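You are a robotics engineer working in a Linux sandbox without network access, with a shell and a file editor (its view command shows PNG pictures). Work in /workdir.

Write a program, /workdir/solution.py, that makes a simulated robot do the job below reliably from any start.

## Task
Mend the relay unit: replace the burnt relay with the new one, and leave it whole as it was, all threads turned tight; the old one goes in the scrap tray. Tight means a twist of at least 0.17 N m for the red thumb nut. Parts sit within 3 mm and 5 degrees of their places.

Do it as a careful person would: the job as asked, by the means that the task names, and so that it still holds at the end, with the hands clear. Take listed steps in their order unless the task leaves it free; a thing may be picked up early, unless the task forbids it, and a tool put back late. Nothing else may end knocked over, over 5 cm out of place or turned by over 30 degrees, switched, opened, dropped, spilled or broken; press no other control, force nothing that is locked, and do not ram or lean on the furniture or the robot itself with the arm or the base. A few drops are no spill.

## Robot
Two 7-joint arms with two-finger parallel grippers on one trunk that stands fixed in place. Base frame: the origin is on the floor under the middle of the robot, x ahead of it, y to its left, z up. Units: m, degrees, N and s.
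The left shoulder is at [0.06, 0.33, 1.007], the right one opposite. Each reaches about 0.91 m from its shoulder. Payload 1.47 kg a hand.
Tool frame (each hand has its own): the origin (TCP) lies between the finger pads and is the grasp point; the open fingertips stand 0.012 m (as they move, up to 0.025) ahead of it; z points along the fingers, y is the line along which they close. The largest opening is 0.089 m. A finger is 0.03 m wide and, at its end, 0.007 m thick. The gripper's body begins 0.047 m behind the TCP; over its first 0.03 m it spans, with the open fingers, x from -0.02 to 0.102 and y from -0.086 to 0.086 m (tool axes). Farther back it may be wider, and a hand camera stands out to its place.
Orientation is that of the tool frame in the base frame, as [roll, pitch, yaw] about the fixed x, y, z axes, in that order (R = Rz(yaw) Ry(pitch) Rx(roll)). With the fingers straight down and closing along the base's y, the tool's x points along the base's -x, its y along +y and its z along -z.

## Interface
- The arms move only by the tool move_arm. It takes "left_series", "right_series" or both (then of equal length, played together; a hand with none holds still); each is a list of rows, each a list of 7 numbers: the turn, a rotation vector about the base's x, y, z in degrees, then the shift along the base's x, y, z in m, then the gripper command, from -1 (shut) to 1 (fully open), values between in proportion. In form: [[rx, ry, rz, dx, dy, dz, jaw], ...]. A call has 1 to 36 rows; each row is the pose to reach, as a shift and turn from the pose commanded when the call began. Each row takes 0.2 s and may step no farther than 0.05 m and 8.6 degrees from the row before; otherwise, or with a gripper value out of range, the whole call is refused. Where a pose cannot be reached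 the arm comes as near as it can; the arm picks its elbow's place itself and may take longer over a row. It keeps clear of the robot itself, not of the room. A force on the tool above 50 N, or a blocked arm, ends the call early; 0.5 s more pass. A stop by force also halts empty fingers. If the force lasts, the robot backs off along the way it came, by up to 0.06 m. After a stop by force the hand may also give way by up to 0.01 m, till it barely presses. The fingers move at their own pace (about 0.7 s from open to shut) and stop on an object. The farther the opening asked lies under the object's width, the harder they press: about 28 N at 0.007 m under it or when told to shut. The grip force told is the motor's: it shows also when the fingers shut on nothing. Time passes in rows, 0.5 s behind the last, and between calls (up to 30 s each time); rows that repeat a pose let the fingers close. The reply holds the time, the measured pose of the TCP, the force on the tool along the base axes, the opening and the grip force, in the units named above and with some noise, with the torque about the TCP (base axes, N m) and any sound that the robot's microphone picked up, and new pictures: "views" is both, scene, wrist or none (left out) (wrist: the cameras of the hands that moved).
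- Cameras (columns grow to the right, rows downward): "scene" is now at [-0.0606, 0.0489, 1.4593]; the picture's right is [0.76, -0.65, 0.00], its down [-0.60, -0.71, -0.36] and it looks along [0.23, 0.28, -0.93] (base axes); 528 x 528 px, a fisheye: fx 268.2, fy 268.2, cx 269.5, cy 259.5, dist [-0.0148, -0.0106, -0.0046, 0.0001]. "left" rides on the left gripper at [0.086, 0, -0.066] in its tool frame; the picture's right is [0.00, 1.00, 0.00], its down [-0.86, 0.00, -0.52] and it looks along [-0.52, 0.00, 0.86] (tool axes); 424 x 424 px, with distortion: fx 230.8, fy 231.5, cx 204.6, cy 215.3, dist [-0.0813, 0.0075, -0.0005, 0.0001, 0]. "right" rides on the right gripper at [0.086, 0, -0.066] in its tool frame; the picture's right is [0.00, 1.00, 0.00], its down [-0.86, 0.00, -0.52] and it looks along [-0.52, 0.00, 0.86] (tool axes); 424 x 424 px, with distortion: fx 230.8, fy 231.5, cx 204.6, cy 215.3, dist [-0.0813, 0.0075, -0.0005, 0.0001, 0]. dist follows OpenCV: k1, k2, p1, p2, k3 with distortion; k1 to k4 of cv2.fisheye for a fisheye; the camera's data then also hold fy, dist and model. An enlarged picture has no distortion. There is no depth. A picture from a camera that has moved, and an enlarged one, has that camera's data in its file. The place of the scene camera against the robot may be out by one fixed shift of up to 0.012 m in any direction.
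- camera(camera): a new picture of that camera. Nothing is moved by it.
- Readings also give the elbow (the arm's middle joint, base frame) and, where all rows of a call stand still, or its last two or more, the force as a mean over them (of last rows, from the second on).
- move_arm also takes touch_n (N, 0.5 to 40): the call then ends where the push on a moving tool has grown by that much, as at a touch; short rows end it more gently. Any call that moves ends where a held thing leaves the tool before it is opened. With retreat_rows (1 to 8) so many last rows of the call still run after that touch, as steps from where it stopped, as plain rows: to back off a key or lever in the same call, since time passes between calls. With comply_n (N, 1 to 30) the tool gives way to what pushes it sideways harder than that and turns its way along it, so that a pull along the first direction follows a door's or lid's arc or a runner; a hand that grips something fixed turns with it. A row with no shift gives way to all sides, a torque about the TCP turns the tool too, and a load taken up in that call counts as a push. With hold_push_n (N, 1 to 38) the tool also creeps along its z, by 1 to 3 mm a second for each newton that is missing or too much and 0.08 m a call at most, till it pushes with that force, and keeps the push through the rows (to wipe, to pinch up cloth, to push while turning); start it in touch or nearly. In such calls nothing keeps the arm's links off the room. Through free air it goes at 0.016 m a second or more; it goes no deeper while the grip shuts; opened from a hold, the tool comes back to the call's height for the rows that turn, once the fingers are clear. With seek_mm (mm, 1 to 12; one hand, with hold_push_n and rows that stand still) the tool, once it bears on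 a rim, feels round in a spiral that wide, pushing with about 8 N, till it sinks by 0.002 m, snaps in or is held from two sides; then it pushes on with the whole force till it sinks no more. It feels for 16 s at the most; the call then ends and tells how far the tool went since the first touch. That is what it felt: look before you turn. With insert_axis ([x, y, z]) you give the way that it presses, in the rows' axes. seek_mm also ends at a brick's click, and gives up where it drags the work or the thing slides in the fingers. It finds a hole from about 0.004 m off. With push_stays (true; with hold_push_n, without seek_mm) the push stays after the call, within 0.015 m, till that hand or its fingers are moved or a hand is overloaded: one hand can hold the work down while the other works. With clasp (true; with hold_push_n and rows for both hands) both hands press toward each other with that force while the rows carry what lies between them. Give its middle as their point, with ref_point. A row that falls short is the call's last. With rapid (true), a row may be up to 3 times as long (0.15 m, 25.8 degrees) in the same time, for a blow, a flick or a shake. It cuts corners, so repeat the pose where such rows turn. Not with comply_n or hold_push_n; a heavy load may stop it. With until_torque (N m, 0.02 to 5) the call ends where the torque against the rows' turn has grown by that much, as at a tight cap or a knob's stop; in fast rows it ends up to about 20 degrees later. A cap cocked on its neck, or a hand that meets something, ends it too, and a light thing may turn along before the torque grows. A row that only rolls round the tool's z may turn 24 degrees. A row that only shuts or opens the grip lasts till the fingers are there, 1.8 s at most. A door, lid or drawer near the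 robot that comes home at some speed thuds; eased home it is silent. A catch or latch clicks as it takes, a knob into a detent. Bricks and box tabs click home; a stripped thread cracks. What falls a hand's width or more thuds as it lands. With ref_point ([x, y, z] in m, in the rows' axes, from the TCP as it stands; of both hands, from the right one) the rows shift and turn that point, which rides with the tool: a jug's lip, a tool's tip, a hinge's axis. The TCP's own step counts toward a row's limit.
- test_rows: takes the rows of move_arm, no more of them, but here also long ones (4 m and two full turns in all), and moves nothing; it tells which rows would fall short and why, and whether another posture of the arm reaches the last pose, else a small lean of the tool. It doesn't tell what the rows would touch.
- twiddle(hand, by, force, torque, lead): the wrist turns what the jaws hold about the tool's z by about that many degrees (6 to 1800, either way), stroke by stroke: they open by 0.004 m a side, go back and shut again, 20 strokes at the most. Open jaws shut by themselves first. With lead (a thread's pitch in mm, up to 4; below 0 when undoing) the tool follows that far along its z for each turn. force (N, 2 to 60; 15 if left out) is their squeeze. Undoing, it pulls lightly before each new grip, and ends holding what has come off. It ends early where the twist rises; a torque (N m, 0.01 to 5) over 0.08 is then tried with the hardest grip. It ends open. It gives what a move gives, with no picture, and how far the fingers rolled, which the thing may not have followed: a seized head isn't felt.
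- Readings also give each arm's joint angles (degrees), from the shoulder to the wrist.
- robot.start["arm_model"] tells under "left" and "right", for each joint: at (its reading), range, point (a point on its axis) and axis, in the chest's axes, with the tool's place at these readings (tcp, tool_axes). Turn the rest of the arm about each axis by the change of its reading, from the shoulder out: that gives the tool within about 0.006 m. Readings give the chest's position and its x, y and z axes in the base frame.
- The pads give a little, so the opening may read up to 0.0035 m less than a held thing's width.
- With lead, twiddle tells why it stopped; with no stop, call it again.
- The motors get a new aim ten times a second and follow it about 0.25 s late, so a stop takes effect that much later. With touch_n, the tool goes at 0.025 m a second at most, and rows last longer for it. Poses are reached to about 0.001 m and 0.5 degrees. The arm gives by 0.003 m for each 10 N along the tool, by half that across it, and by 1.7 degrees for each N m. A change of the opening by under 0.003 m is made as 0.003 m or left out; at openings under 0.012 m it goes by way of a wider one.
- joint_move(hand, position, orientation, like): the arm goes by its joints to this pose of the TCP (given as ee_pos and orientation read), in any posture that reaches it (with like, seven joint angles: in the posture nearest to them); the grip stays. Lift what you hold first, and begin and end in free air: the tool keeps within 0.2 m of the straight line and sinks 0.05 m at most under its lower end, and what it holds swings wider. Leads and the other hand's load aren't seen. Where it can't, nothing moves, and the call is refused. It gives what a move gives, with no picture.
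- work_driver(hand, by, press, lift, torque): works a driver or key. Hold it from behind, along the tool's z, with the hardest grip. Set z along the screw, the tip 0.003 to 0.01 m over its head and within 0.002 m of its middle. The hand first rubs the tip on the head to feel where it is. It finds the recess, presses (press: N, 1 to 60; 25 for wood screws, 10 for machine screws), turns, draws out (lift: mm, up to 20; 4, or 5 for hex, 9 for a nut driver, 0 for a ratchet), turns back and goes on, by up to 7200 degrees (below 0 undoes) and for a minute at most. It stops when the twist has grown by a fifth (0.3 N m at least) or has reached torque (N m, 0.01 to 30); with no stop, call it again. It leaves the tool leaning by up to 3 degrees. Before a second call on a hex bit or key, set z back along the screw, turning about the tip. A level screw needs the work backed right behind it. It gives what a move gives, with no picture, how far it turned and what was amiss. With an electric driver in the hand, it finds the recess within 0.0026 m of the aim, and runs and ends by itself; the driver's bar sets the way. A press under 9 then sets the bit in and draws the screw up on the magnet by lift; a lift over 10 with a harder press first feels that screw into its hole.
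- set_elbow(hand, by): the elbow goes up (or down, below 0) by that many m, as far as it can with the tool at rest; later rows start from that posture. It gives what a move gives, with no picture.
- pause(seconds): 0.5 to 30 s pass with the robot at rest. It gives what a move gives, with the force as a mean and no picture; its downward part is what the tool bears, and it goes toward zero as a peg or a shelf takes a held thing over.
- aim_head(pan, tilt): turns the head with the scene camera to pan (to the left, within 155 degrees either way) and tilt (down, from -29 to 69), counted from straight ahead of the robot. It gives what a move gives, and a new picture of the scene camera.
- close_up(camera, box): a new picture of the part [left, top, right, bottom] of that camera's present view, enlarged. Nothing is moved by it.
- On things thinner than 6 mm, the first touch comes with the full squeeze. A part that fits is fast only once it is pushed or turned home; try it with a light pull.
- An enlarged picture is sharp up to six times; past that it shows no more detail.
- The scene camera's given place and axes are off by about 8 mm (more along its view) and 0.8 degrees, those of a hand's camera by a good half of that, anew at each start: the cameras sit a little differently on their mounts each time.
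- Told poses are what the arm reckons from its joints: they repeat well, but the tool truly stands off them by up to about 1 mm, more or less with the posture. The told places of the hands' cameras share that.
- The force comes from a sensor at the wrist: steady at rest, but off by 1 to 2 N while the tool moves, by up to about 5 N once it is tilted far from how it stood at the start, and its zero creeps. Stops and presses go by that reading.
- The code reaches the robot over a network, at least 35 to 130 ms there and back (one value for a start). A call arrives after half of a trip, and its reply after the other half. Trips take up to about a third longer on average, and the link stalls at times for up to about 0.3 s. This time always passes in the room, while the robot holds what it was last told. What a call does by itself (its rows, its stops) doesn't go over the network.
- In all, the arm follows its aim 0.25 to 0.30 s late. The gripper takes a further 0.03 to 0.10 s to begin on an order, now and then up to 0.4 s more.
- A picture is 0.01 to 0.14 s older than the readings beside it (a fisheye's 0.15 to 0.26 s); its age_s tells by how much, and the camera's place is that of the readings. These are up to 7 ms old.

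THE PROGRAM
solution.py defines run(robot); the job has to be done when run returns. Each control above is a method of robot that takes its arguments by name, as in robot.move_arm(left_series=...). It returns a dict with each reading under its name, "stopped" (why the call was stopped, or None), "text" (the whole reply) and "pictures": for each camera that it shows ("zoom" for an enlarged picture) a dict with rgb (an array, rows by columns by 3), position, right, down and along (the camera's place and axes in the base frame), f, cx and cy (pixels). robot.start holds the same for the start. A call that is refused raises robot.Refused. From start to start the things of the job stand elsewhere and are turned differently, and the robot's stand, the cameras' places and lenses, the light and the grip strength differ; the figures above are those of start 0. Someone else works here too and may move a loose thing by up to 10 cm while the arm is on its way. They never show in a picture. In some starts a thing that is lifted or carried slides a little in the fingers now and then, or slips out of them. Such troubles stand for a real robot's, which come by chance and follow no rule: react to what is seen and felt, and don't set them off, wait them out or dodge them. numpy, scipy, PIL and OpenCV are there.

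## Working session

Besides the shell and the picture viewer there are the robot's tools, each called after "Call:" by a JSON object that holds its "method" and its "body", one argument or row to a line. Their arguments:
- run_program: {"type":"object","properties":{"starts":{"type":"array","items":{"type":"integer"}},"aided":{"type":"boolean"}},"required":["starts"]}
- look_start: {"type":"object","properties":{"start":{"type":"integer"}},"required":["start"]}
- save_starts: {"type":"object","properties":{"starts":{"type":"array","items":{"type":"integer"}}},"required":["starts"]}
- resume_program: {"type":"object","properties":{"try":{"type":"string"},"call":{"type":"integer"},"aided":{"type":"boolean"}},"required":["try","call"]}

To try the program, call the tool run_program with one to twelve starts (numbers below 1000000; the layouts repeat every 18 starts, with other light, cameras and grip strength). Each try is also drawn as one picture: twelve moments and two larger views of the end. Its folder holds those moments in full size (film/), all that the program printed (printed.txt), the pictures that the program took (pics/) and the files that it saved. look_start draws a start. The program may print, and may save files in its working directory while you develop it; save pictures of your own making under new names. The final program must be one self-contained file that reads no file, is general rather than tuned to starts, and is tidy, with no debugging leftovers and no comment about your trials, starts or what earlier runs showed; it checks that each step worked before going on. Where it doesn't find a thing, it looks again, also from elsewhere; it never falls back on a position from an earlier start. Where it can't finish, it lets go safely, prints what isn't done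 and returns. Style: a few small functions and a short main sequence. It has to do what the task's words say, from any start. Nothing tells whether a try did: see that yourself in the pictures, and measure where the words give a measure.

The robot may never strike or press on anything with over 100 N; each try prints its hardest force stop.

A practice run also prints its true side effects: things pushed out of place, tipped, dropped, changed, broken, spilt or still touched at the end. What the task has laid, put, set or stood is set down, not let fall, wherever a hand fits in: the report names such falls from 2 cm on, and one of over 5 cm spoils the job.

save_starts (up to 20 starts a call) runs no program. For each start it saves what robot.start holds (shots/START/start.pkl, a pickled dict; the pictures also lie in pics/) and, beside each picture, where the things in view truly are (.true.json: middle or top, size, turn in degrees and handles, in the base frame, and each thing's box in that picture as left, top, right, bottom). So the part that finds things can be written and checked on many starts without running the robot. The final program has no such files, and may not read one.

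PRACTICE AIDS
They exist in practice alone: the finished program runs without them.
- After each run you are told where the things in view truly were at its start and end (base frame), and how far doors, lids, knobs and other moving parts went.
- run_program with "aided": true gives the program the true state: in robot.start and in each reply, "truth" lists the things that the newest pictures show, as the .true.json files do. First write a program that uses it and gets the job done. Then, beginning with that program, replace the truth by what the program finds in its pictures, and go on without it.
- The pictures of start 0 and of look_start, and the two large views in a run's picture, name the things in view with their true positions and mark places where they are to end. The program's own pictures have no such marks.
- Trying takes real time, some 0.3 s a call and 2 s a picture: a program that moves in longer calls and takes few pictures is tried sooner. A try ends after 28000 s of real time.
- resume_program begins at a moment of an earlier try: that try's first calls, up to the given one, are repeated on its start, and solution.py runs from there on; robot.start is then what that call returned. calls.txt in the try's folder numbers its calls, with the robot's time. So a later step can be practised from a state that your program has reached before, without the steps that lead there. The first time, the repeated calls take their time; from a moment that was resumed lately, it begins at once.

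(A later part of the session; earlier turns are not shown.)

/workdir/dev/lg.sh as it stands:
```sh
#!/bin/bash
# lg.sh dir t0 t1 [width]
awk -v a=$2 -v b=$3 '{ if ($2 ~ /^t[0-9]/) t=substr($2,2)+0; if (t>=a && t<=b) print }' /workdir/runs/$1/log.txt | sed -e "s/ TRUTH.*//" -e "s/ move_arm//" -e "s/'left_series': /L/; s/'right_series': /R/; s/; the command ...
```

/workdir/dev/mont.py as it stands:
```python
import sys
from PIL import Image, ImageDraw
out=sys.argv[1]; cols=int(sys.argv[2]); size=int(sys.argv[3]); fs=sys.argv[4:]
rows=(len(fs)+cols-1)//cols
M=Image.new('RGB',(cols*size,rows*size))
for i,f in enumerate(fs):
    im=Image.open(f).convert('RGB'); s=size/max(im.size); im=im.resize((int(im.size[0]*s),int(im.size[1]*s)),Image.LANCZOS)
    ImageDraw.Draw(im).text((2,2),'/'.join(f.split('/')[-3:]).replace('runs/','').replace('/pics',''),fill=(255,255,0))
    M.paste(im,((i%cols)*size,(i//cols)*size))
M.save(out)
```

```bash
cd /workdir && dev/lg.sh 008_start3 480 660 300 | grep -v "settle<" 
```

```text
114 t482.1 go<feel<take_from_unit<take_cover_off {L17, touch_n: 8} [0.5998, 0.1512, 0.8735] [89.9, -0.3, -0.2] gap 0.052 F[0.1, 0.0, -0.9] Tz -0.01
115 t485.1 travel<put<take_cover_off {L12} [0.4498, 0.1915, 0.7984] [89.8, 0.2, 0.2] gap 0.052 F[0.4, 0.1, -0.9] Tz 0.0
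116 t485.9 go<feel<put<take_cover_off {L1, touch_n: 4} [0.4505, 0.1915, 0.7973] [89.8, 0.2, 0.2] gap 0.052 F[0.2, 0.0, -0.8] Tz 0.0
117 t488.9 go<feel<put<take_cover_off {L21, touch_n: 2.5} [0.4504, 0.1915, 0.7882] [89.8, 0.0, 0.2] gap 0.052 F[0.4, 0.0, 0.7] Tz -0.01 || stopped in row 12: the force on the tool changed by as much as was asked; the commanded pose now lies on the rows line, as far along as the tool got
118 t489.9 jaws<release<put<take_cover_off {L1} [0.4504, 0.1915, 0.7882] [89.8, -0.0, 0.3] gap 0.0664 F[0.2, 0.0, 0.2] Tz 0.0
119 t490.9 go<release<put<take_cover_off {L2} [0.4504, 0.1914, 0.8234] [89.8, 0.1, 0.2] gap 0.0664 F[0.4, 0.1, 0.1] Tz -0.01
120 t492.5 travel<view_sockets<find_burnt_socket {L5} [0.6005, 0.1805, 0.8893] [90.3, 0.1, 0.3] gap 0.0705 F[0.4, -0.1, 0.1] Tz 0.0
121 t492.5 look<view_sockets<find_burnt_socket
122 t495.8 travel<lookouts<find<scrap_old_relay {L13} [0.4802, 0.2011, 1.0895] [0.1, -0.1, -0.3] gap 0.0 F[0.1, 0.2, -0.2] Tz -0.01
123 t495.8 look<lookouts<find<scrap_old_relay
124 t498.7 travel<inspect<find<scrap_old_relay {L11} [0.5418, 0.3798, 0.9009] [80.1, 0.1, -0.1] gap 0.0699 F[0.4, -0.1, 0.6] Tz -0.01
125 t498.7 look<inspect<find<scrap_old_relay
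      # resting_pose tray -> (P([0.543, 0.3729, 0.7508],[108.0, 0.0, 0.0]),0.4598)
126 t501.4 travel<inspect<find<scrap_old_relay {L10} [0.5416, 0.3784, 0.899] [9.6, 0.1, -0.2] gap 0.0699 F[0.4, 0.1, 0.1] Tz 0.0
127 t501.4 look<inspect<find<scrap_old_relay
      # resting_pose tray -> (P([0.5423, 0.3752, 0.7508],[108.0, 0.0, 0.0]),0.5999)
      # find tray -> P([0.5423, 0.3752, 0.7508],[108.0, 0.0, 0.0])
128 t504.4 travel<take_from_unit<scrap_old_relay {L11} [0.5997, 0.1512, 0.8423] [90.3, 0.0, 0.3] gap 0.046 F[0.4, -0.1, 0.1] Tz 0.0
132 t509.3 go<feel<take_from_unit<scrap_old_relay {L10, touch_n: 4} [0.6008, 0.151, 0.8051] [90.1, 0.1, 0.2] gap 0.046 F[0.2, -0.2, 0.2] Tz 0.0
133 t510.5 jaws<grip<take_from_unit<scrap_old_relay {L1} [0.6001, 0.151, 0.8052] [90.1, 0.1, 0.3] gap 0.0279 F[-1.8, 0.1, 0.6] Tz 0.0
134 t512.1 go<feel<take_from_unit<scrap_old_relay {L5, touch_n: 30} [0.6005, 0.1515, 0.8251] [90.1, 0.1, 0.2] gap 0.0279 F[0.1, -0.1, -0.3] Tz 0.0 || heard: pop
135 t516.3 travel<scrap_old_relay {L18} [0.5424, 0.4048, 0.8606] [90.1, -0.3, 0.0] gap 0.0279 F[0.1, -0.1, -0.2] Tz 0.0
136 t516.3 look<scrap_old_relay
      # fit tray -> (P([0.5412, 0.3721, 0.7508],[108.0, 0.0, 0.0]),0.6790)
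137 t517.8 travel<put<scrap_old_relay {L4} [0.5409, 0.3722, 0.8134] [90.2, 0.1, 0.0] gap 0.0279 F[0.1, 0.1, -0.1] Tz 0.0
138 t519.6 go<feel<put<scrap_old_relay {L6, touch_n: 4} [0.5408, 0.3719, 0.791] [90.2, 0.2, 0.0] gap 0.0279 F[0.1, 0.0, -0.2] Tz 0.01
139 t521.7 go<feel<put<scrap_old_relay {L21, touch_n: 2.5} [0.5413, 0.3718, 0.7861] [90.1, 0.2, -0.1] gap 0.0279 F[0.4, 0.2, 0.4] Tz 0.0 || stopped in row 8: the force on the tool changed by as much as was asked; the commanded pose now lies on the rows line, as far along as the tool got
140 t522.7 jaws<release<put<scrap_old_relay {L1} [0.5412, 0.3718, 0.7861] [90.1, 0.2, -0.1] gap 0.042 F[0.3, 0.1, 0.1] Tz 0.0
141 t523.7 go<release<put<scrap_old_relay {L2} [0.5409, 0.3719, 0.8206] [90.2, 0.2, -0.1] gap 0.042 F[0.3, 0.0, 0.0] Tz 0.0
142 t526.9 travel<lookouts<find {L13} [0.48, 0.2012, 1.09] [-0.3, -0.1, -0.1] gap 0.0 F[0.5, -0.1, 0.0] Tz 0.0
143 t526.9 look<lookouts<find<make_ready<bring<plug_in_new_relay
144 t529.8 travel<inspect<find {L11} [0.473, 0.0671, 0.9002] [80.1, 0.0, 0.3] gap 0.0699 F[0.2, 0.0, 0.5] Tz 0.0
145 t529.8 look<inspect<find<make_ready<bring<plug_in_new_relay
      # resting_pose new relay -> (P([0.4717, 0.072, 0.7643],[-65.0, 0.0, 0.0]),0.8600)
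      # find new relay -> P([0.4717, 0.072, 0.7643],[-65.0, 0.0, 0.0])
      # plan_grasp new relay -> G(left,[0.0, 0.0, 17.5],[115.0, 0.0, -0.0],0.046)
146 t531.9 travel<pick<bring<plug_in_new_relay {L5} [0.4721, 0.0725, 0.8364] [114.6, 0.1, -0.1] gap 0.046 F[0.1, 0.1, 0.4] Tz 0.01
147 t531.9 look<pick<bring<plug_in_new_relay
      # fit new relay -> (P([0.4713, 0.0713, 0.7643],[-65.0, 0.0, 0.0]),0.8754)
148 t532.8 go<pick<bring<plug_in_new_relay {L1} [0.4713, 0.0711, 0.8173] [114.7, 0.1, -0.1] gap 0.046 F[0.3, -0.1, 0.4] Tz 0.0
149 t535.2 go<pick<bring<plug_in_new_relay {L9, touch_n: 4} [0.4706, 0.0717, 0.7814] [115.1, 0.0, -0.1] gap 0.046 F[0.3, -0.1, 0.2] Tz 0.0
150 t536.7 jaws<grip<pick<bring<plug_in_new_relay {L1} [0.4706, 0.0718, 0.7815] [115.1, 0.0, -0.1] gap 0.0279 F[0.1, 0.0, 0.1] Tz 0.0
151 t537.9 go<feel<pick<bring<plug_in_new_relay {L3, touch_n: 8} [0.4709, 0.0715, 0.7893] [115.0, -0.0, -0.1] gap 0.0279 F[0.4, -0.1, -0.2] Tz -0.01
152 t543.1 travel<bring<plug_in_new_relay {L23} [0.5404, 0.1503, 0.8678] [-89.9, -0.1, 0.2] gap 0.0279 F[0.4, -0.1, -0.2] Tz -0.01
153 t543.1 look<look_in_hand<bring<plug_in_new_relay
      # fit new relay -> (P([0.542, 0.1536, 0.8525],[90.0, 0.0, -0.0]),0.4707)
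154 t544.6 travel<bring<plug_in_new_relay {L4} [0.6008, 0.1486, 0.8564] [-90.0, -0.1, 0.1] gap 0.0279 F[0.6, -0.2, -0.3] Tz 0.0
      # bring new relay -> [0.6004, 0.1477, 0.8026]
158 t549.6 go<feel<seat<plug_in_new_relay {L10, touch_n: 3} [0.5998, 0.1479, 0.8189] [-90.0, -0.1, 0.1] gap 0.0279 F[0.5, 0.1, -0.2] Tz 0.0
161 t552.7 go<feel<seat<plug_in_new_relay {L21, touch_n: 2.5} [0.601, 0.1474, 0.817] [-90.0, 0.3, -0.4] gap 0.0279 F[0.3, -0.1, 0.4] Tz 0.0 || stopped in row 5: the force on the tool changed by as much as was asked; the commanded pose now lies on the rows line, as far along as the tool got
162 t559.2 seat<plug_in_new_relay {L5, hold_push_n: 22, seek_mm: 4} [0.6002, 0.1502, 0.8059] [-90.1, -0.2, -0.6] gap 0.0279 F[0.5, -0.3, 2.2] Tz 0.0 || the left tool went since the first touch: [-0.0013, 0.0029, -0.0108] | heard: snap | stopped in row 5: it sank and bears again, or is held from two 
      # seat  -> False
      # PRINT the new relay does not go in; looking again
163 t560.4 go<feel<let_go {L6, touch_n: 8} [0.6002, 0.1503, 0.806] [-90.1, -0.3, -0.7] gap 0.0279 F[0.5, -0.1, 0.8] Tz -0.01 || stopped in row 3: the force on the tool changed by as much as was asked; the commanded pose now lies on the rows line, as far along as the tool got
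164 t561.4 jaws<release<let_go {L1} [0.6001, 0.1502, 0.8059] [-90.1, -0.3, -0.7] gap 0.042 F[0.3, 0.0, 0.2] Tz 0.0
165 t562.4 go<release<let_go {L2} [0.6009, 0.1504, 0.8415] [-90.1, -0.3, -0.6] gap 0.042 F[0.3, 0.0, 0.0] Tz -0.01
166 t563.2 go<rest<let_go {R1} [0.4202, -0.2698, 1.0802] [0.0, 0.0, 0.0] gap 0.0888 F[-0.1, -0.2, 0.1] Tz -0.01
167 t567.6 travel<lookouts<find {L19} [0.5386, 0.1761, 0.9686] [131.4, -0.1, -0.4] gap 0.0 F[0.6, 0.0, 0.0] Tz 0.0
168 t571.8 travel<lookouts<find {L18} [0.4807, 0.2011, 1.0905] [-0.2, -0.2, -0.1] gap 0.0 F[0.3, -0.1, 0.0] Tz 0.01
169 t571.8 look<lookouts<find<make_ready<bring<plug_in_new_relay
170 t574.8 travel<inspect<find {L11} [0.5447, 0.3784, 0.8989] [80.1, 0.1, 0.1] gap 0.0699 F[0.0, -0.1, -0.1] Tz 0.0
171 t574.8 look<inspect<find<make_ready<bring<plug_in_new_relay
172 t577.5 travel<inspect<find {L10} [0.5451, 0.378, 0.9004] [10.2, 0.2, 0.0] gap 0.0699 F[0.5, -0.2, 0.2] Tz 0.0
173 t577.5 look<inspect<find<make_ready<bring<plug_in_new_relay
      # resting_pose new relay -> (P([0.5349, 0.3721, 0.7578],[-0.0, 90.0, 0.0]),0.5334)
      # find new relay -> P([0.5349, 0.3721, 0.7578],[-0.0, 90.0, 0.0])
      # plan_grasp new relay -> None
      # plan_grasp new relay -> G(left,[7.0, -0.0, 17.5],[180.0, 0.0, -0.0],0.036)
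174 t581.0 travel<pick {L12} [0.5436, 0.3757, 0.8633] [98.9, -0.1, 0.0] gap 0.036 F[0.5, -0.1, 0.4] Tz 0.01
175 t583.7 travel<pick {L11} [0.5414, 0.3711, 0.8298] [179.7, -0.1, 0.1] gap 0.036 F[0.5, 0.0, 0.2] Tz 0.0
176 t583.7 look<pick<make_ready<bring<plug_in_new_relay
      # fit new relay -> (P([0.5315, 0.3714, 0.7578],[-1.0, 90.0, 0.0]),0.5502)
177 t584.6 go<pick {L1} [0.5385, 0.3716, 0.8114] [179.6, 0.1, 0.0] gap 0.036 F[0.4, -0.1, 0.2] Tz 0.0
178 t587.2 go<pick {L10, touch_n: 4} [0.539, 0.3721, 0.7748] [-179.9, 0.1, 0.0] gap 0.036 F[0.6, -0.1, 0.4] Tz 0.0
179 t588.2 jaws<grip<pick {L1} [0.5391, 0.3721, 0.7749] [-179.9, 0.1, 0.0] gap 0.0276 F[0.6, -0.1, 0.5] Tz 0.01
180 t589.4 go<feel<pick {L3, touch_n: 8} [0.5388, 0.3721, 0.7826] [-179.9, 0.1, 0.0] gap 0.0276 F[0.5, 0.0, -0.1] Tz 0.0
181 t594.6 travel<put {L23} [0.4541, 0.0341, 0.781] [115.1, -0.1, -0.1] gap 0.0276 F[0.5, 0.2, -0.2] Tz 0.0
182 t595.4 go<feel<put {L1, touch_n: 4} [0.4535, 0.0335, 0.7801] [115.1, -0.1, -0.2] gap 0.0276 F[0.4, 0.0, -0.1] Tz 0.0
183 t598.3 go<feel<put {L22, touch_n: 2.5} [0.4535, 0.0334, 0.7709] [115.1, 0.0, -0.1] gap 0.0276 F[0.5, 0.0, 0.5] Tz 0.01 || stopped in row 12: the force on the tool changed by as much as was asked; the commanded pose now lies on the rows line, as far along as the tool got
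184 t599.3 jaws<release<put {L1} [0.4535, 0.0334, 0.7708] [115.1, -0.0, -0.2] gap 0.0416 F[0.4, 0.0, 0.4] Tz 0.0
185 t600.3 go<release<put {L2} [0.4535, 0.0335, 0.8063] [115.1, -0.0, -0.2] gap 0.0416 F[0.5, 0.0, 0.2] Tz 0.0
186 t604.1 travel<lookouts<find {L16} [0.4802, 0.2013, 1.0894] [-0.4, 0.1, -0.2] gap 0.0 F[0.3, 0.1, 0.5] Tz 0.01
187 t604.1 look<lookouts<find<make_ready<bring<plug_in_new_relay
188 t607.0 travel<inspect<find {L11} [0.4541, 0.0356, 0.9001] [80.3, -0.3, 0.1] gap 0.0699 F[0.4, 0.1, 0.6] Tz 0.01
189 t607.0 look<inspect<find<make_ready<bring<plug_in_new_relay
190 t609.7 travel<inspect<find {L10} [0.4545, 0.0359, 0.899] [9.6, 0.1, 0.2] gap 0.0699 F[0.1, 0.0, 0.1] Tz 0.01
191 t609.7 look<inspect<find<make_ready<bring<plug_in_new_relay
      # resting_pose new relay -> (P([0.4677, 0.0353, 0.7523],[-63.0, 0.0, -180.0]),0.4020)
      # find new relay -> P([0.4677, 0.0353, 0.7523],[-63.0, 0.0, -180.0])
      # plan_grasp new relay -> None
      # plan_grasp new relay -> G(right,[-2.3, -2.0, 22.8],[-63.0, 3.0, 10.0],0.036)
192 t611.5 go<rest {L3} [0.4549, 0.0357, 0.9597] [9.8, -0.0, 0.2] gap 0.0699 F[0.6, 0.0, 0.2] Tz 0.0
193 t614.0 go<rest {L9} [0.4191, 0.2703, 1.08] [9.9, -0.0, 0.1] gap 0.0699 F[0.4, 0.1, 0.1] Tz 0.0
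194 t615.6 go<unwind {R5} [0.4204, -0.1499, 1.09] [0.0, 0.0, -0.1] gap 0.0888 F[0.4, -0.5, 0.6] Tz 0.0
195 t618.1 unwind {position: [0.42, -0.15, 1.0899999999999999], orientation: [180, 0, 90]} [0.4203, -0.15, 1.09] [-89.9, -0.2, 0.0] gap 0.0888 F[0.0, -0.4, 0.3] Tz 0.0
196 t620.7 travel<pick {R10} [0.4647, 0.0332, 0.8305] [-63.4, 2.7, 9.6] gap 0.036 F[0.4, -0.7, 0.7] Tz 0.02
197 t620.7 look<pick<make_ready<bring<plug_in_new_relay
      # fit new relay -> (P([0.4539, 0.0234, 0.7523],[-64.0, 0.0, -180.0]),0.5941)
      # PRINT the new relay is no longer where it was; looking again
198 t621.8 jaws<release<let_go {R1} [0.4644, 0.0329, 0.83] [-63.4, 2.7, 9.7] gap 0.0501 F[0.2, -0.1, 0.0] Tz 0.0
199 t622.8 go<release<let_go {R2} [0.4654, 0.0335, 0.8652] [-63.4, 2.7, 9.7] gap 0.0501 F[0.1, -0.2, 0.1] Tz 0.0
200 t624.0 go<rest<let_go {R3} [0.465, 0.0335, 0.9248] [-63.4, 2.7, 9.7] gap 0.0501 F[0.2, -0.2, 0.0] Tz 0.0
201 t627.0 go<rest<let_go {R12} [0.4197, -0.2705, 1.0798] [-63.4, 0.3, -0.0] gap 0.0501 F[0.0, 0.0, -0.3] Tz 0.0
202 t628.2 travel<lookouts<find {L3} [0.481, 0.2, 1.0898] [-0.2, 0.2, -0.2] gap 0.0 F[0.7, 0.0, 0.2] Tz 0.0
203 t628.2 look<lookouts<find<make_ready<bring<plug_in_new_relay
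204 t631.1 travel<inspect<find {L11} [0.4535, 0.0362, 0.8995] [80.5, -0.0, 0.2] gap 0.0705 F[0.3, 0.0, 0.2] Tz 0.01
205 t631.1 look<inspect<find<make_ready<bring<plug_in_new_relay
206 t633.8 travel<inspect<find {L10} [0.4542, 0.0355, 0.8995] [9.6, -0.2, -0.1] gap 0.0705 F[0.5, 0.0, 0.1] Tz 0.01
207 t633.8 look<inspect<find<make_ready<bring<plug_in_new_relay
      # resting_pose new relay -> (P([0.4685, 0.0351, 0.7523],[-154.0, 0.0, 180.0]),0.4066)
      # find new relay -> P([0.4685, 0.0351, 0.7523],[-154.0, 0.0, 180.0])
      # plan_grasp new relay -> None
      # plan_grasp new relay -> G(left,[0.0, 0.0, 17.5],[26.0, 0.0, -0.0],0.046)
208 t635.5 travel<pick {L3} [0.4679, 0.0347, 0.825] [26.6, -0.1, 0.1] gap 0.0464 F[0.4, 0.2, -0.1] Tz 0.01
209 t635.5 look<pick<make_ready<bring<plug_in_new_relay
      # fit new relay -> (P([0.4726, 0.0389, 0.7523],[-155.0, 0.0, -180.0]),0.4253)
210 t636.4 go<pick {L1} [0.4687, 0.0352, 0.805] [26.0, 0.3, -0.0] gap 0.0464 F[0.4, -0.1, 0.0] Tz 0.0
211 t638.8 go<pick {L9, touch_n: 4} [0.469, 0.0348, 0.7705] [26.6, -0.2, -0.2] gap 0.0464 F[0.3, 0.1, 0.3] Tz 0.01
212 t640.0 jaws<grip<pick {L1} [0.469, 0.035, 0.7705] [26.6, -0.2, -0.2] gap 0.0279 F[0.4, 0.2, 0.3] Tz 0.01
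213 t641.2 go<feel<pick {L3, touch_n: 8} [0.4685, 0.035, 0.7779] [26.6, -0.3, -0.2] gap 0.0279 F[0.4, 0.2, -0.3] Tz 0.0
214 t645.8 travel<put {L20} [0.4504, -0.0115, 0.8202] [160.0, -0.0, 0.0] gap 0.0279 F[0.4, 0.0, -0.3] Tz 0.01
215 t650.2 travel<put {L19} [0.4304, -0.0593, 0.7812] [-64.9, -0.1, 0.1] gap 0.0279 F[0.3, 0.4, -0.2] Tz 0.01
216 t651.0 go<feel<put {L1, touch_n: 4} [0.4302, -0.0599, 0.7788] [-65.0, -0.1, 0.0] gap 0.0279 F[0.4, 0.2, -0.1] Tz 0.01
217 t654.0 go<feel<put {L21, touch_n: 2.5} [0.4302, -0.0595, 0.7704] [-65.0, -0.1, 0.0] gap 0.0279 F[0.5, 0.1, 0.5] Tz 0.01 || stopped in row 13: the force on the tool changed by as much as was asked; the commanded pose now lies on the rows line, as far along as the tool got
218 t655.0 jaws<release<put {L1} [0.4301, -0.0595, 0.7704] [-65.0, -0.1, 0.0] gap 0.0416 F[0.3, 0.1, 0.2] Tz 0.01
219 t656.0 go<release<put {L2} [0.4305, -0.0593, 0.8056] [-65.0, -0.2, 0.1] gap 0.0416 F[0.5, 0.2, -0.1] Tz 0.0
```

```bash
cd /workdir && dev/lg.sh 008_start8 40 53 250; echo; dev/lg.sh 008_start9 62 122 220 | grep -v "look<\|settle<"; echo; dev/lg.sh 008_start5 66 81 200;  dev/lg.sh 008_start5 770 820 250
```

```text
23 t42.1 travel<lookouts<find {L13} [0.4804, 0.1512, 1.0899] [0.0, -0.1, 0.0] gap 0.0 F[-0.3, 0.1, -0.5] Tz 0.01
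24 t42.1 look<lookouts<find<make_ready
25 t45.3 travel<inspect<find {L11} [0.6356, -0.0282, 0.8993] [80.2, -0.2, -0.1] gap 0.0701 F[0.2, -0.1, -0.3] Tz 0.01
26 t45.3 look<inspect<find<make_ready
      # resting_pose new relay -> (P([0.7524, -0.1031, 0.7538],[109.0, 90.0, 0.0]),0.7271)
      # find new relay -> P([0.7524, -0.1031, 0.7538],[109.0, 90.0, 0.0])
      # plan_grasp new relay -> None
      # plan_grasp new relay -> G(right,[-2.9, -0.9, 18.0],[-71.0, -0.0, 10.0],0.046)
27 t47.2 go<rest {L3} [0.6346, -0.0279, 0.9583] [80.1, -0.2, -0.1] gap 0.0701 F[0.4, 0.1, -0.4] Tz 0.01
28 t51.1 go<rest {L13} [0.4497, 0.2257, 1.0615] [79.5, -0.4, 0.1] gap 0.0701 F[0.2, 0.3, -0.1] Tz 0.01 || the left forearm leant on something, up to 60 N | hardest press of base, trunk or arm so far: 59 N | stopped in row 13: the arm was blocked (for
      # PRINT the left arm was stopped: stopped in row 13: the arm was blocked (forearm on something outside); looking again
29 t52.0 go<rest<let_go {R1} [0.4198, -0.2683, 1.0805] [0.1, 0.0, -0.1] gap 0.0887 F[0.2, -0.1, 0.4] Tz -0.01 || hardest press of base, trunk or arm so far: 59 N

35 t62.3 go<rest {L13} [0.4677, 0.2069, 1.0513] [79.3, -1.2, 0.3] gap 0.0703 F[2.4, -2.2, 2.1] Tz 0.0 || the left forearm leant on something, up to 170 N | hardest press of base, trunk or arm so far: 165 N | stopped in r
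      # PRINT the left arm was stopped: stopped in row 12: the arm was blocked (forearm on something outside); looking again
36 t63.9 go<rest<let_go {R1} [0.42, -0.2692, 1.0802] [0.0, 0.0, 0.0] gap 0.0888 F[-0.3, -0.1, 0.3] Tz 0.0 || the left forearm leant on something, up to 38 N | hardest press of base, trunk or arm so far: 165 N
37 t66.7 travel<lookouts<find {L11} [0.5341, 0.1554, 1.0904] [0.7, 0.8, -0.2] gap 0.0 F[0.1, 0.0, 0.2] Tz 0.0 || the left forearm leant on something, up to 15 N | hardest press of base, trunk or arm so far: 165 N
39 t69.5 travel<inspect<find {L11} [0.6572, -0.0001, 0.8986] [80.3, -0.2, 0.2] gap 0.0699 F[-0.2, 0.2, 0.2] Tz 0.0 || hardest press of base, trunk or arm so far: 165 N
      # resting_pose new relay -> (P([0.7, -0.0266, 0.7532],[11.0, 90.0, 0.0]),0.8400)
      # find new relay -> P([0.7, -0.0266, 0.7532],[11.0, 90.0, 0.0])
      # plan_grasp new relay -> None
      # plan_grasp new relay -> G(right,[0.0, 0.0, 23.1],[-169.0, 0.0, -0.0],0.046)
41 t71.2 go<rest {L3} [0.6575, -0.0002, 0.9594] [80.0, -0.0, -0.2] gap 0.0699 F[0.0, 0.0, 0.4] Tz 0.0 || hardest press of base, trunk or arm so far: 165 N
42 t74.4 go<rest {L13} [0.4191, 0.2699, 1.0798] [79.9, 0.1, 0.0] gap 0.0699 F[0.0, -0.1, 0.2] Tz -0.01 || hardest press of base, trunk or arm so far: 165 N
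43 t76.5 go<unwind {R4} [0.4205, -0.1505, 1.0901] [0.0, 0.0, 0.0] gap 0.0888 F[0.0, -0.1, 0.4] Tz 0.0 || hardest press of base, trunk or arm so far: 165 N
44 t78.9 unwind {position: [0.42, -0.15, 1.0899999999999999], orientation: [180, 0, 90]} [0.4201, -0.1509, 1.0898] [-90.2, 0.0, -0.1] gap 0.0888 F[-0.1, -0.2, 0.2] Tz -0.01 || hardest press of base, trunk or arm so far: 
45 t82.7 travel<pick {R12} [0.6997, -0.0252, 0.8428] [-168.4, -0.1, 0.1] gap 0.046 F[-0.2, 0.0, 0.1] Tz 0.0 || hardest press of base, trunk or arm so far: 165 N
      # fit new relay -> (P([0.7, -0.0238, 0.7532],[11.0, 90.0, 0.0]),0.8035)
47 t83.7 go<pick {R1} [0.6999, -0.0274, 0.8222] [-168.4, -0.2, 0.1] gap 0.0456 F[-0.3, -0.2, 0.0] Tz -0.01 || hardest press of base, trunk or arm so far: 165 N
48 t86.6 go<pick {R12, touch_n: 4} [0.7001, -0.0262, 0.7764] [-168.9, 0.2, 0.1] gap 0.0456 F[-0.1, -0.4, 0.2] Tz -0.01 || hardest press of base, trunk or arm so far: 165 N
49 t87.6 jaws<grip<pick {R1} [0.7003, -0.0261, 0.7767] [-168.9, 0.2, 0.1] gap 0.0279 F[0.0, -0.3, 0.2] Tz -0.01 || hardest press of base, trunk or arm so far: 165 N
50 t88.8 go<feel<pick {R3, touch_n: 8} [0.7001, -0.0264, 0.785] [-168.9, 0.2, 0.1] gap 0.0279 F[-0.2, -0.4, -0.4] Tz -0.01 || hardest press of base, trunk or arm so far: 165 N
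51 t92.8 travel<put {R17} [0.4994, 0.02, 0.7861] [115.1, 0.4, 0.1] gap 0.0279 F[-0.2, -0.4, 0.2] Tz 0.0 || hardest press of base, trunk or arm so far: 165 N
52 t93.5 go<feel<put {R1, touch_n: 4} [0.4994, 0.0204, 0.7863] [115.3, 0.3, 0.1] gap 0.0279 F[-0.1, -0.4, -0.1] Tz -0.01 || hardest press of base, trunk or arm so far: 165 N
53 t96.5 go<feel<put {R22, touch_n: 2.5} [0.4996, 0.0204, 0.7767] [115.3, 0.3, 0.1] gap 0.0279 F[0.0, -0.1, 0.2] Tz 0.0 || hardest press of base, trunk or arm so far: 165 N | stopped in row 12 (right hand): the force on 
54 t97.5 jaws<release<put {R1} [0.4996, 0.0203, 0.7767] [115.3, 0.3, 0.1] gap 0.042 F[-0.3, -0.4, 0.2] Tz 0.0 || hardest press of base, trunk or arm so far: 165 N
55 t98.5 go<release<put {R2} [0.4988, 0.0204, 0.8108] [115.2, 0.2, -0.1] gap 0.042 F[-0.5, 0.0, -0.6] Tz -0.01 || hardest press of base, trunk or arm so far: 165 N
56 t100.4 go<rest {R3} [0.4996, 0.0205, 0.8707] [115.2, 0.2, -0.1] gap 0.042 F[-0.2, -0.2, 0.1] Tz -0.01 || hardest press of base, trunk or arm so far: 165 N
57 t103.6 go<rest {R13} [0.4191, -0.2709, 1.0797] [115.3, -0.1, -0.1] gap 0.042 F[-0.2, 0.1, -0.3] Tz -0.01 || hardest press of base, trunk or arm so far: 165 N
58 t106.3 travel<lookouts<find {L11} [0.5297, 0.1502, 1.0892] [0.2, 0.0, 0.0] gap 0.0 F[-0.5, -0.4, 0.0] Tz 0.01 || hardest press of base, trunk or arm so far: 165 N
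60 t109.3 travel<inspect<find {L11} [0.501, 0.0181, 0.899] [79.8, -0.1, 0.4] gap 0.0703 F[0.0, -0.4, 0.5] Tz 0.01 || hardest press of base, trunk or arm so far: 165 N
      # resting_pose new relay -> (P([0.4988, 0.0189, 0.7532],[-65.0, 90.0, 0.0]),0.8116)
      # find new relay -> P([0.4988, 0.0189, 0.7532],[-65.0, 90.0, 0.0])
      # plan_grasp new relay -> G(left,[3.2, -6.7, 17.4],[115.0, -25.0, -0.0],0.046)
62 t112.1 travel<pick {L9} [0.5013, 0.0137, 0.8324] [112.2, -22.5, -0.3] gap 0.046 F[0.2, 0.4, 0.3] Tz 0.03 || left hand out of reach, approached as far as the arm can: row 9 (row 9: joint 1 at its end (1 is at the shoul
      # fit new relay -> (P([0.4991, 0.0219, 0.7532],[-65.0, 90.0, 0.0]),0.8774)
64 t113.0 go<pick {L1} [0.5019, 0.0136, 0.8317] [112.2, -22.6, -0.5] gap 0.046 F[0.1, 0.2, 0.4] Tz 0.02 || left hand out of reach, approached as far as the arm can: row 1 (row 1: joint 1 at its end (1 is at the shoulder)
65 t114.4 go<pick {L16, touch_n: 4} [0.503, 0.0159, 0.8207] [113.1, -23.1, 0.0] gap 0.046 F[0.0, 0.2, 0.2] Tz 0.02 || left hand out of reach, approached as far as the arm can: row 4 (row 4: joint 1 at its end (1 is at th
66 t115.5 jaws<grip<pick {L1} [0.5031, 0.0159, 0.8207] [113.1, -23.1, -0.1] gap 0.0 F[0.1, 0.1, 0.2] Tz 0.02 || hardest press of base, trunk or arm so far: 165 N
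      # PRINT the fingers missed the new relay; looking again
67 t116.5 jaws<release<let_go {L1} [0.503, 0.0159, 0.8207] [113.1, -23.1, -0.1] gap 0.0141 F[0.1, 0.1, 0.2] Tz 0.02 || hardest press of base, trunk or arm so far: 165 N
68 t117.5 go<release<let_go {L2} [0.5039, 0.0173, 0.8377] [113.5, -22.9, -0.2] gap 0.0141 F[-0.1, 0.3, 0.1] Tz 0.01 || left hand out of reach, approached as far as the arm can: row 2 (row 2: joint 1 at its end (1 is at t
69 t118.3 go<rest<let_go {R1} [0.4203, -0.2692, 1.0808] [115.3, 0.0, -0.0] gap 0.042 F[-0.4, -0.2, 0.1] Tz 0.0 || hardest press of base, trunk or arm so far: 165 N

41 t68.4 travel<inspect<find {L11} [0.3992, -0.0346, 0.8994] [79.7, -0.0, 0.2] gap 0.0701 F[-0.2, -0.2, 0.2] Tz 0.0
42 t68.4 look<inspect<find<make_ready
      # resting_pose new relay -> (P([0.3994, -0.0307, 0.7538],[-65.0, 90.0, 0.0]),0.7971)
      # find new relay -> P([0.3994, -0.0307, 0.7538],[-65.0, 90.0, 0.0])
      # plan_grasp new relay -> G(left,[3.2, -6.7, 17.4],[115.0, -25.0, -0.0],0.046)
43 t71.2 travel<pick {L9} [0.4026, -0.0372, 0.8265] [115.7, -24.9, -0.3] gap 0.0461 F[-0.1, -0.1, 0.5] Tz 0.0
44 t71.2 look<pick<make_ready
      # fit new relay -> (P([0.3994, -0.0307, 0.7538],[-65.0, 90.0, 0.0]),0.0000)
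      # PRINT the new relay is no longer where it was; looking again
45 t72.5 jaws<release<let_go {L1} [0.4025, -0.0372, 0.8266] [115.6, -24.9, -0.3] gap 0.0602 F[-0.2, -0.1, 0.4] Tz -0.01
46 t73.7 go<release<let_go {L2} [0.4025, -0.0364, 0.8618] [115.6, -24.9, -0.3] gap 0.0602 F[-0.2, -0.1, 0.7] Tz -0.01
47 t74.5 go<rest<let_go {R1} [0.42, -0.2704, 1.0804] [0.0, 0.0, 0.0] gap 0.089 F[0.2, -0.2, -0.1] Tz 0.0
48 t80.3 travel<lookouts<find {L19} [0.4277, 0.145, 1.0869] [-0.9, 0.1, 1.0] gap 0.0 F[-0.1, 0.3, 0.2] Tz 0.01 || the left forearm leant on something, up to 51 N | hardest press of base, trunk or arm 
      # PRINT the left arm was stopped: stopped in row 19: the arm was blocked (forearm on something outside); looking again
267 t797.9 twiddle<put_nut_on twiddle {force: 30, by: 1080, lead: 0.8, torque: 0.25} [0.5496, 0.1669, 0.8365] [-35.6, 0.1, 0.7] gap 0.0378 F[-0.1, 0.3, 0.3] Tz 0.0 || hardest press of base, trunk or arm so far: 49 N | fingers rolled: 1010.0 | strokes
268 t799.0 travel<nut_rise<put_nut_on {L16} [0.5494, 0.1655, 0.8507] [-33.7, -0.2, 0.9] gap 0.0378 F[0.3, 0.7, 0.4] Tz 0.01 || the left forearm leant on something, up to 20 N | hardest press of base, trunk or arm so far: 49 N | stopped in row 3: the 
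      # PRINT the left arm was stopped: stopped in row 3: the arm was blocked (forearm on something outside); looking again
269 t800.1 jaws<release<let_go {L1} [0.5494, 0.1657, 0.8508] [-33.7, -0.1, 0.9] gap 0.0515 F[0.0, 0.4, 0.4] Tz 0.0 || the left forearm leant on something, up to 8 N | hardest press of base, trunk or arm so far: 49 N
270 t801.3 go<release<let_go {L2} [0.5492, 0.1636, 0.8786] [-34.0, -0.5, 1.0] gap 0.0515 F[0.0, 0.4, 0.4] Tz 0.0 || the left forearm leant on something, up to 19 N | hardest press of base, trunk or arm so far: 49 N | stopped in row 2: the arm was blo
      # PRINT the left arm was stopped: stopped in row 2: the arm was blocked (forearm on something outside)
271 t805.0 travel<nut_rise<put_nut_on {L15} [0.5492, 0.1684, 0.8628] [75.4, -0.0, -0.1] gap 0.0378 F[0.0, 0.4, 0.7] Tz 0.0 || the left forearm leant on something, up to 10 N | hardest press of base, trunk or arm so far: 49 N
272 t805.0 look<nut_rise<put_nut_on
      # fit nut -> (P([0.5494, 0.1672, 0.816],[0.0, 0.0, 0.0]),0.8848)
      # nut_rise  -> 0.0022
273 t807.2 go<twiddle<put_nut_on {L7, touch_n: 4} [0.5499, 0.167, 0.8376] [74.7, 0.2, 0.4] gap 0.0378 F[0.1, 0.6, 0.7] Tz 0.0 || hardest press of base, trunk or arm so far: 49 N
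274 t808.1 go<settle<twiddle<put_nut_on {L1} [0.549, 0.1669, 0.8377] [75.0, -0.1, -0.2] gap 0.0378 F[0.1, 0.3, 0.4] Tz 0.0 || hardest press of base, trunk or arm so far: 49 N
275 t808.9 go<settle<twiddle<put_nut_on {L1} [0.55, 0.1673, 0.8379] [75.0, -0.1, -0.2] gap 0.0378 F[-0.1, 0.5, 0.3] Tz 0.0 || hardest press of base, trunk or arm so far: 49 N
276 t809.8 go<settle<twiddle<put_nut_on {L1} [0.5491, 0.1672, 0.8377] [75.0, 0.1, 0.2] gap 0.0378 F[0.0, 0.5, 0.4] Tz 0.0 || hardest press of base, trunk or arm so far: 49 N
277 t816.6 twiddle<put_nut_on twiddle {force: 30, by: 1080, lead: 0.8, torque: 0.25} [0.5504, 0.166, 0.837] [-27.9, -0.1, 0.9] gap 0.025 F[-0.8, 5.5, 0.4] Tz 0.0 || the left forearm leant on something, up to 73 N | hardest press of base, trunk or arm
278 t817.7 travel<nut_rise<put_nut_on {L15} [0.5495, 0.1651, 0.8455] [-26.7, -0.1, 0.8] gap 0.0381 F[0.3, 0.4, 0.4] Tz 0.0 || the left forearm leant on something, up to 49 N | hardest press of base, trunk or arm so far: 73 N | stopped in row 2: the a
      # PRINT the left arm was stopped: stopped in row 2: the arm was blocked; looking again
279 t818.8 jaws<release<let_go {L1} [0.5495, 0.1651, 0.8456] [-26.7, -0.1, 0.8] gap 0.0518 F[0.3, 0.4, 0.4] Tz 0.0 || hardest press of base, trunk or arm so far: 73 N
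280 t819.9 go<release<let_go {L2} [0.55, 0.1647, 0.8804] [-26.7, -0.2, 0.8] gap 0.0518 F[0.2, 0.5, 0.2] Tz 0.0 || hardest press of base, trunk or arm so far: 73 N
```

```bash
cd /workdir && cat dev/kin.py; ls runs/008_start9/film runs/008_start9/pics | head -30; python3 dev/mont.py dev/m.png 4 400 runs/008_start9/film/*0[4-7]*.png runs/008_start5/film/*{1,9,10,11}*.png
```

```text
import numpy as np, pickle
from scipy.spatial.transform import Rotation as Rot
class Kin:
    def __init__(s,m,chest):
        s.at=np.array(m['at']); s.rng=np.array(m['range']); s.pt=np.array(m['point'])+chest; s.ax=np.array(m['axis']); s.ax/=np.linalg.norm(s.ax,axis=1)[:,None]
        s.tcp=np.array(m['tcp'])+chest; s.R0=Rot.from_matrix(np.array(m['tool_axes']).T).as_matrix()
    def fk(s,q):
        R=np.eye(3); t=np.zeros(3); P=[];A=[]
        for i in range(7):
            P.append(R@s.pt[i]+t); A.append(R@s.ax[i])
            Ri=Rot.from_rotvec(s.ax[i]*np.radians(q[i]-s.at[i])).as_matrix()
            t=t+R@(s.pt[i]-Ri@s.pt[i]); R=R@Ri
        return R@s.tcp+t,R@s.R0,np.array(P),np.array(A)
    def ik(s,q,p,R,it=60):
        q=np.array(q,float)
        for _ in range(it):
            x,M,P,A=s.fk(q); e=np.r_[p-x,0.2*Rot.from_matrix(R@M.T).as_rotvec()]
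            if np.linalg.norm(e)<2e-4: break
            Jm=np.vstack([np.cross(A,x-P).T,0.2*A.T])
            dq=np.degrees(Jm.T@np.linalg.solve(Jm@Jm.T+1e-4*np.eye(6),e)); dq*=min(1,10/np.abs(dq).max())
            q=np.clip(q+dq,s.rng[:,0],s.rng[:,1])
        return q,np.linalg.norm(e)
if __name__=='__main__':
    import sys; sys.path.insert(0,'.'); from lib import down
    for i in range(18):
        s=pickle.load(open(f'../shots/{i}/start.pkl','rb')); print(i,s['left_joint angles'],s['right_joint angles'],s['left_orientation'])
    s=pickle.load(open('../shots/0/start.pkl','rb')); K=Kin(s['arm_model']['left'],s['chest position'])
    print(K.fk([-77.3, -60.8, 107.4, 113.8, 67.7, 64.2, 88.7])[:3])
    for p in [(0.7,0.033,0.835),(0.7,0.033,0.9),(0.7,0.1,0.79),(0.719,-0.038,0.77),(0.739,0.189,0.77),(0.702,0.439,0.78)]:
        print(p,K.ik(K.at,np.array(p),down(-90).as_matrix(),200))
runs/008_start9/film:
00_0s.png
01_10s.png
02_24s.png
03_35s.png
04_51s.png
05_64s.png
06_70s.png
07_83s.png
08_97s.png
09_109s.png
10_122s.png
11_129s.png

runs/008_start9/pics:
000_left.json
000_left.png
000_right.json
000_right.png
000_scene.json
000_scene.png
001_scene.json
001_scene.png
008_zoom.json
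008_zoom.png
009_zoom.json
009_zoom.png
010_zoom.json
010_zoom.png
013_zoom.json
```

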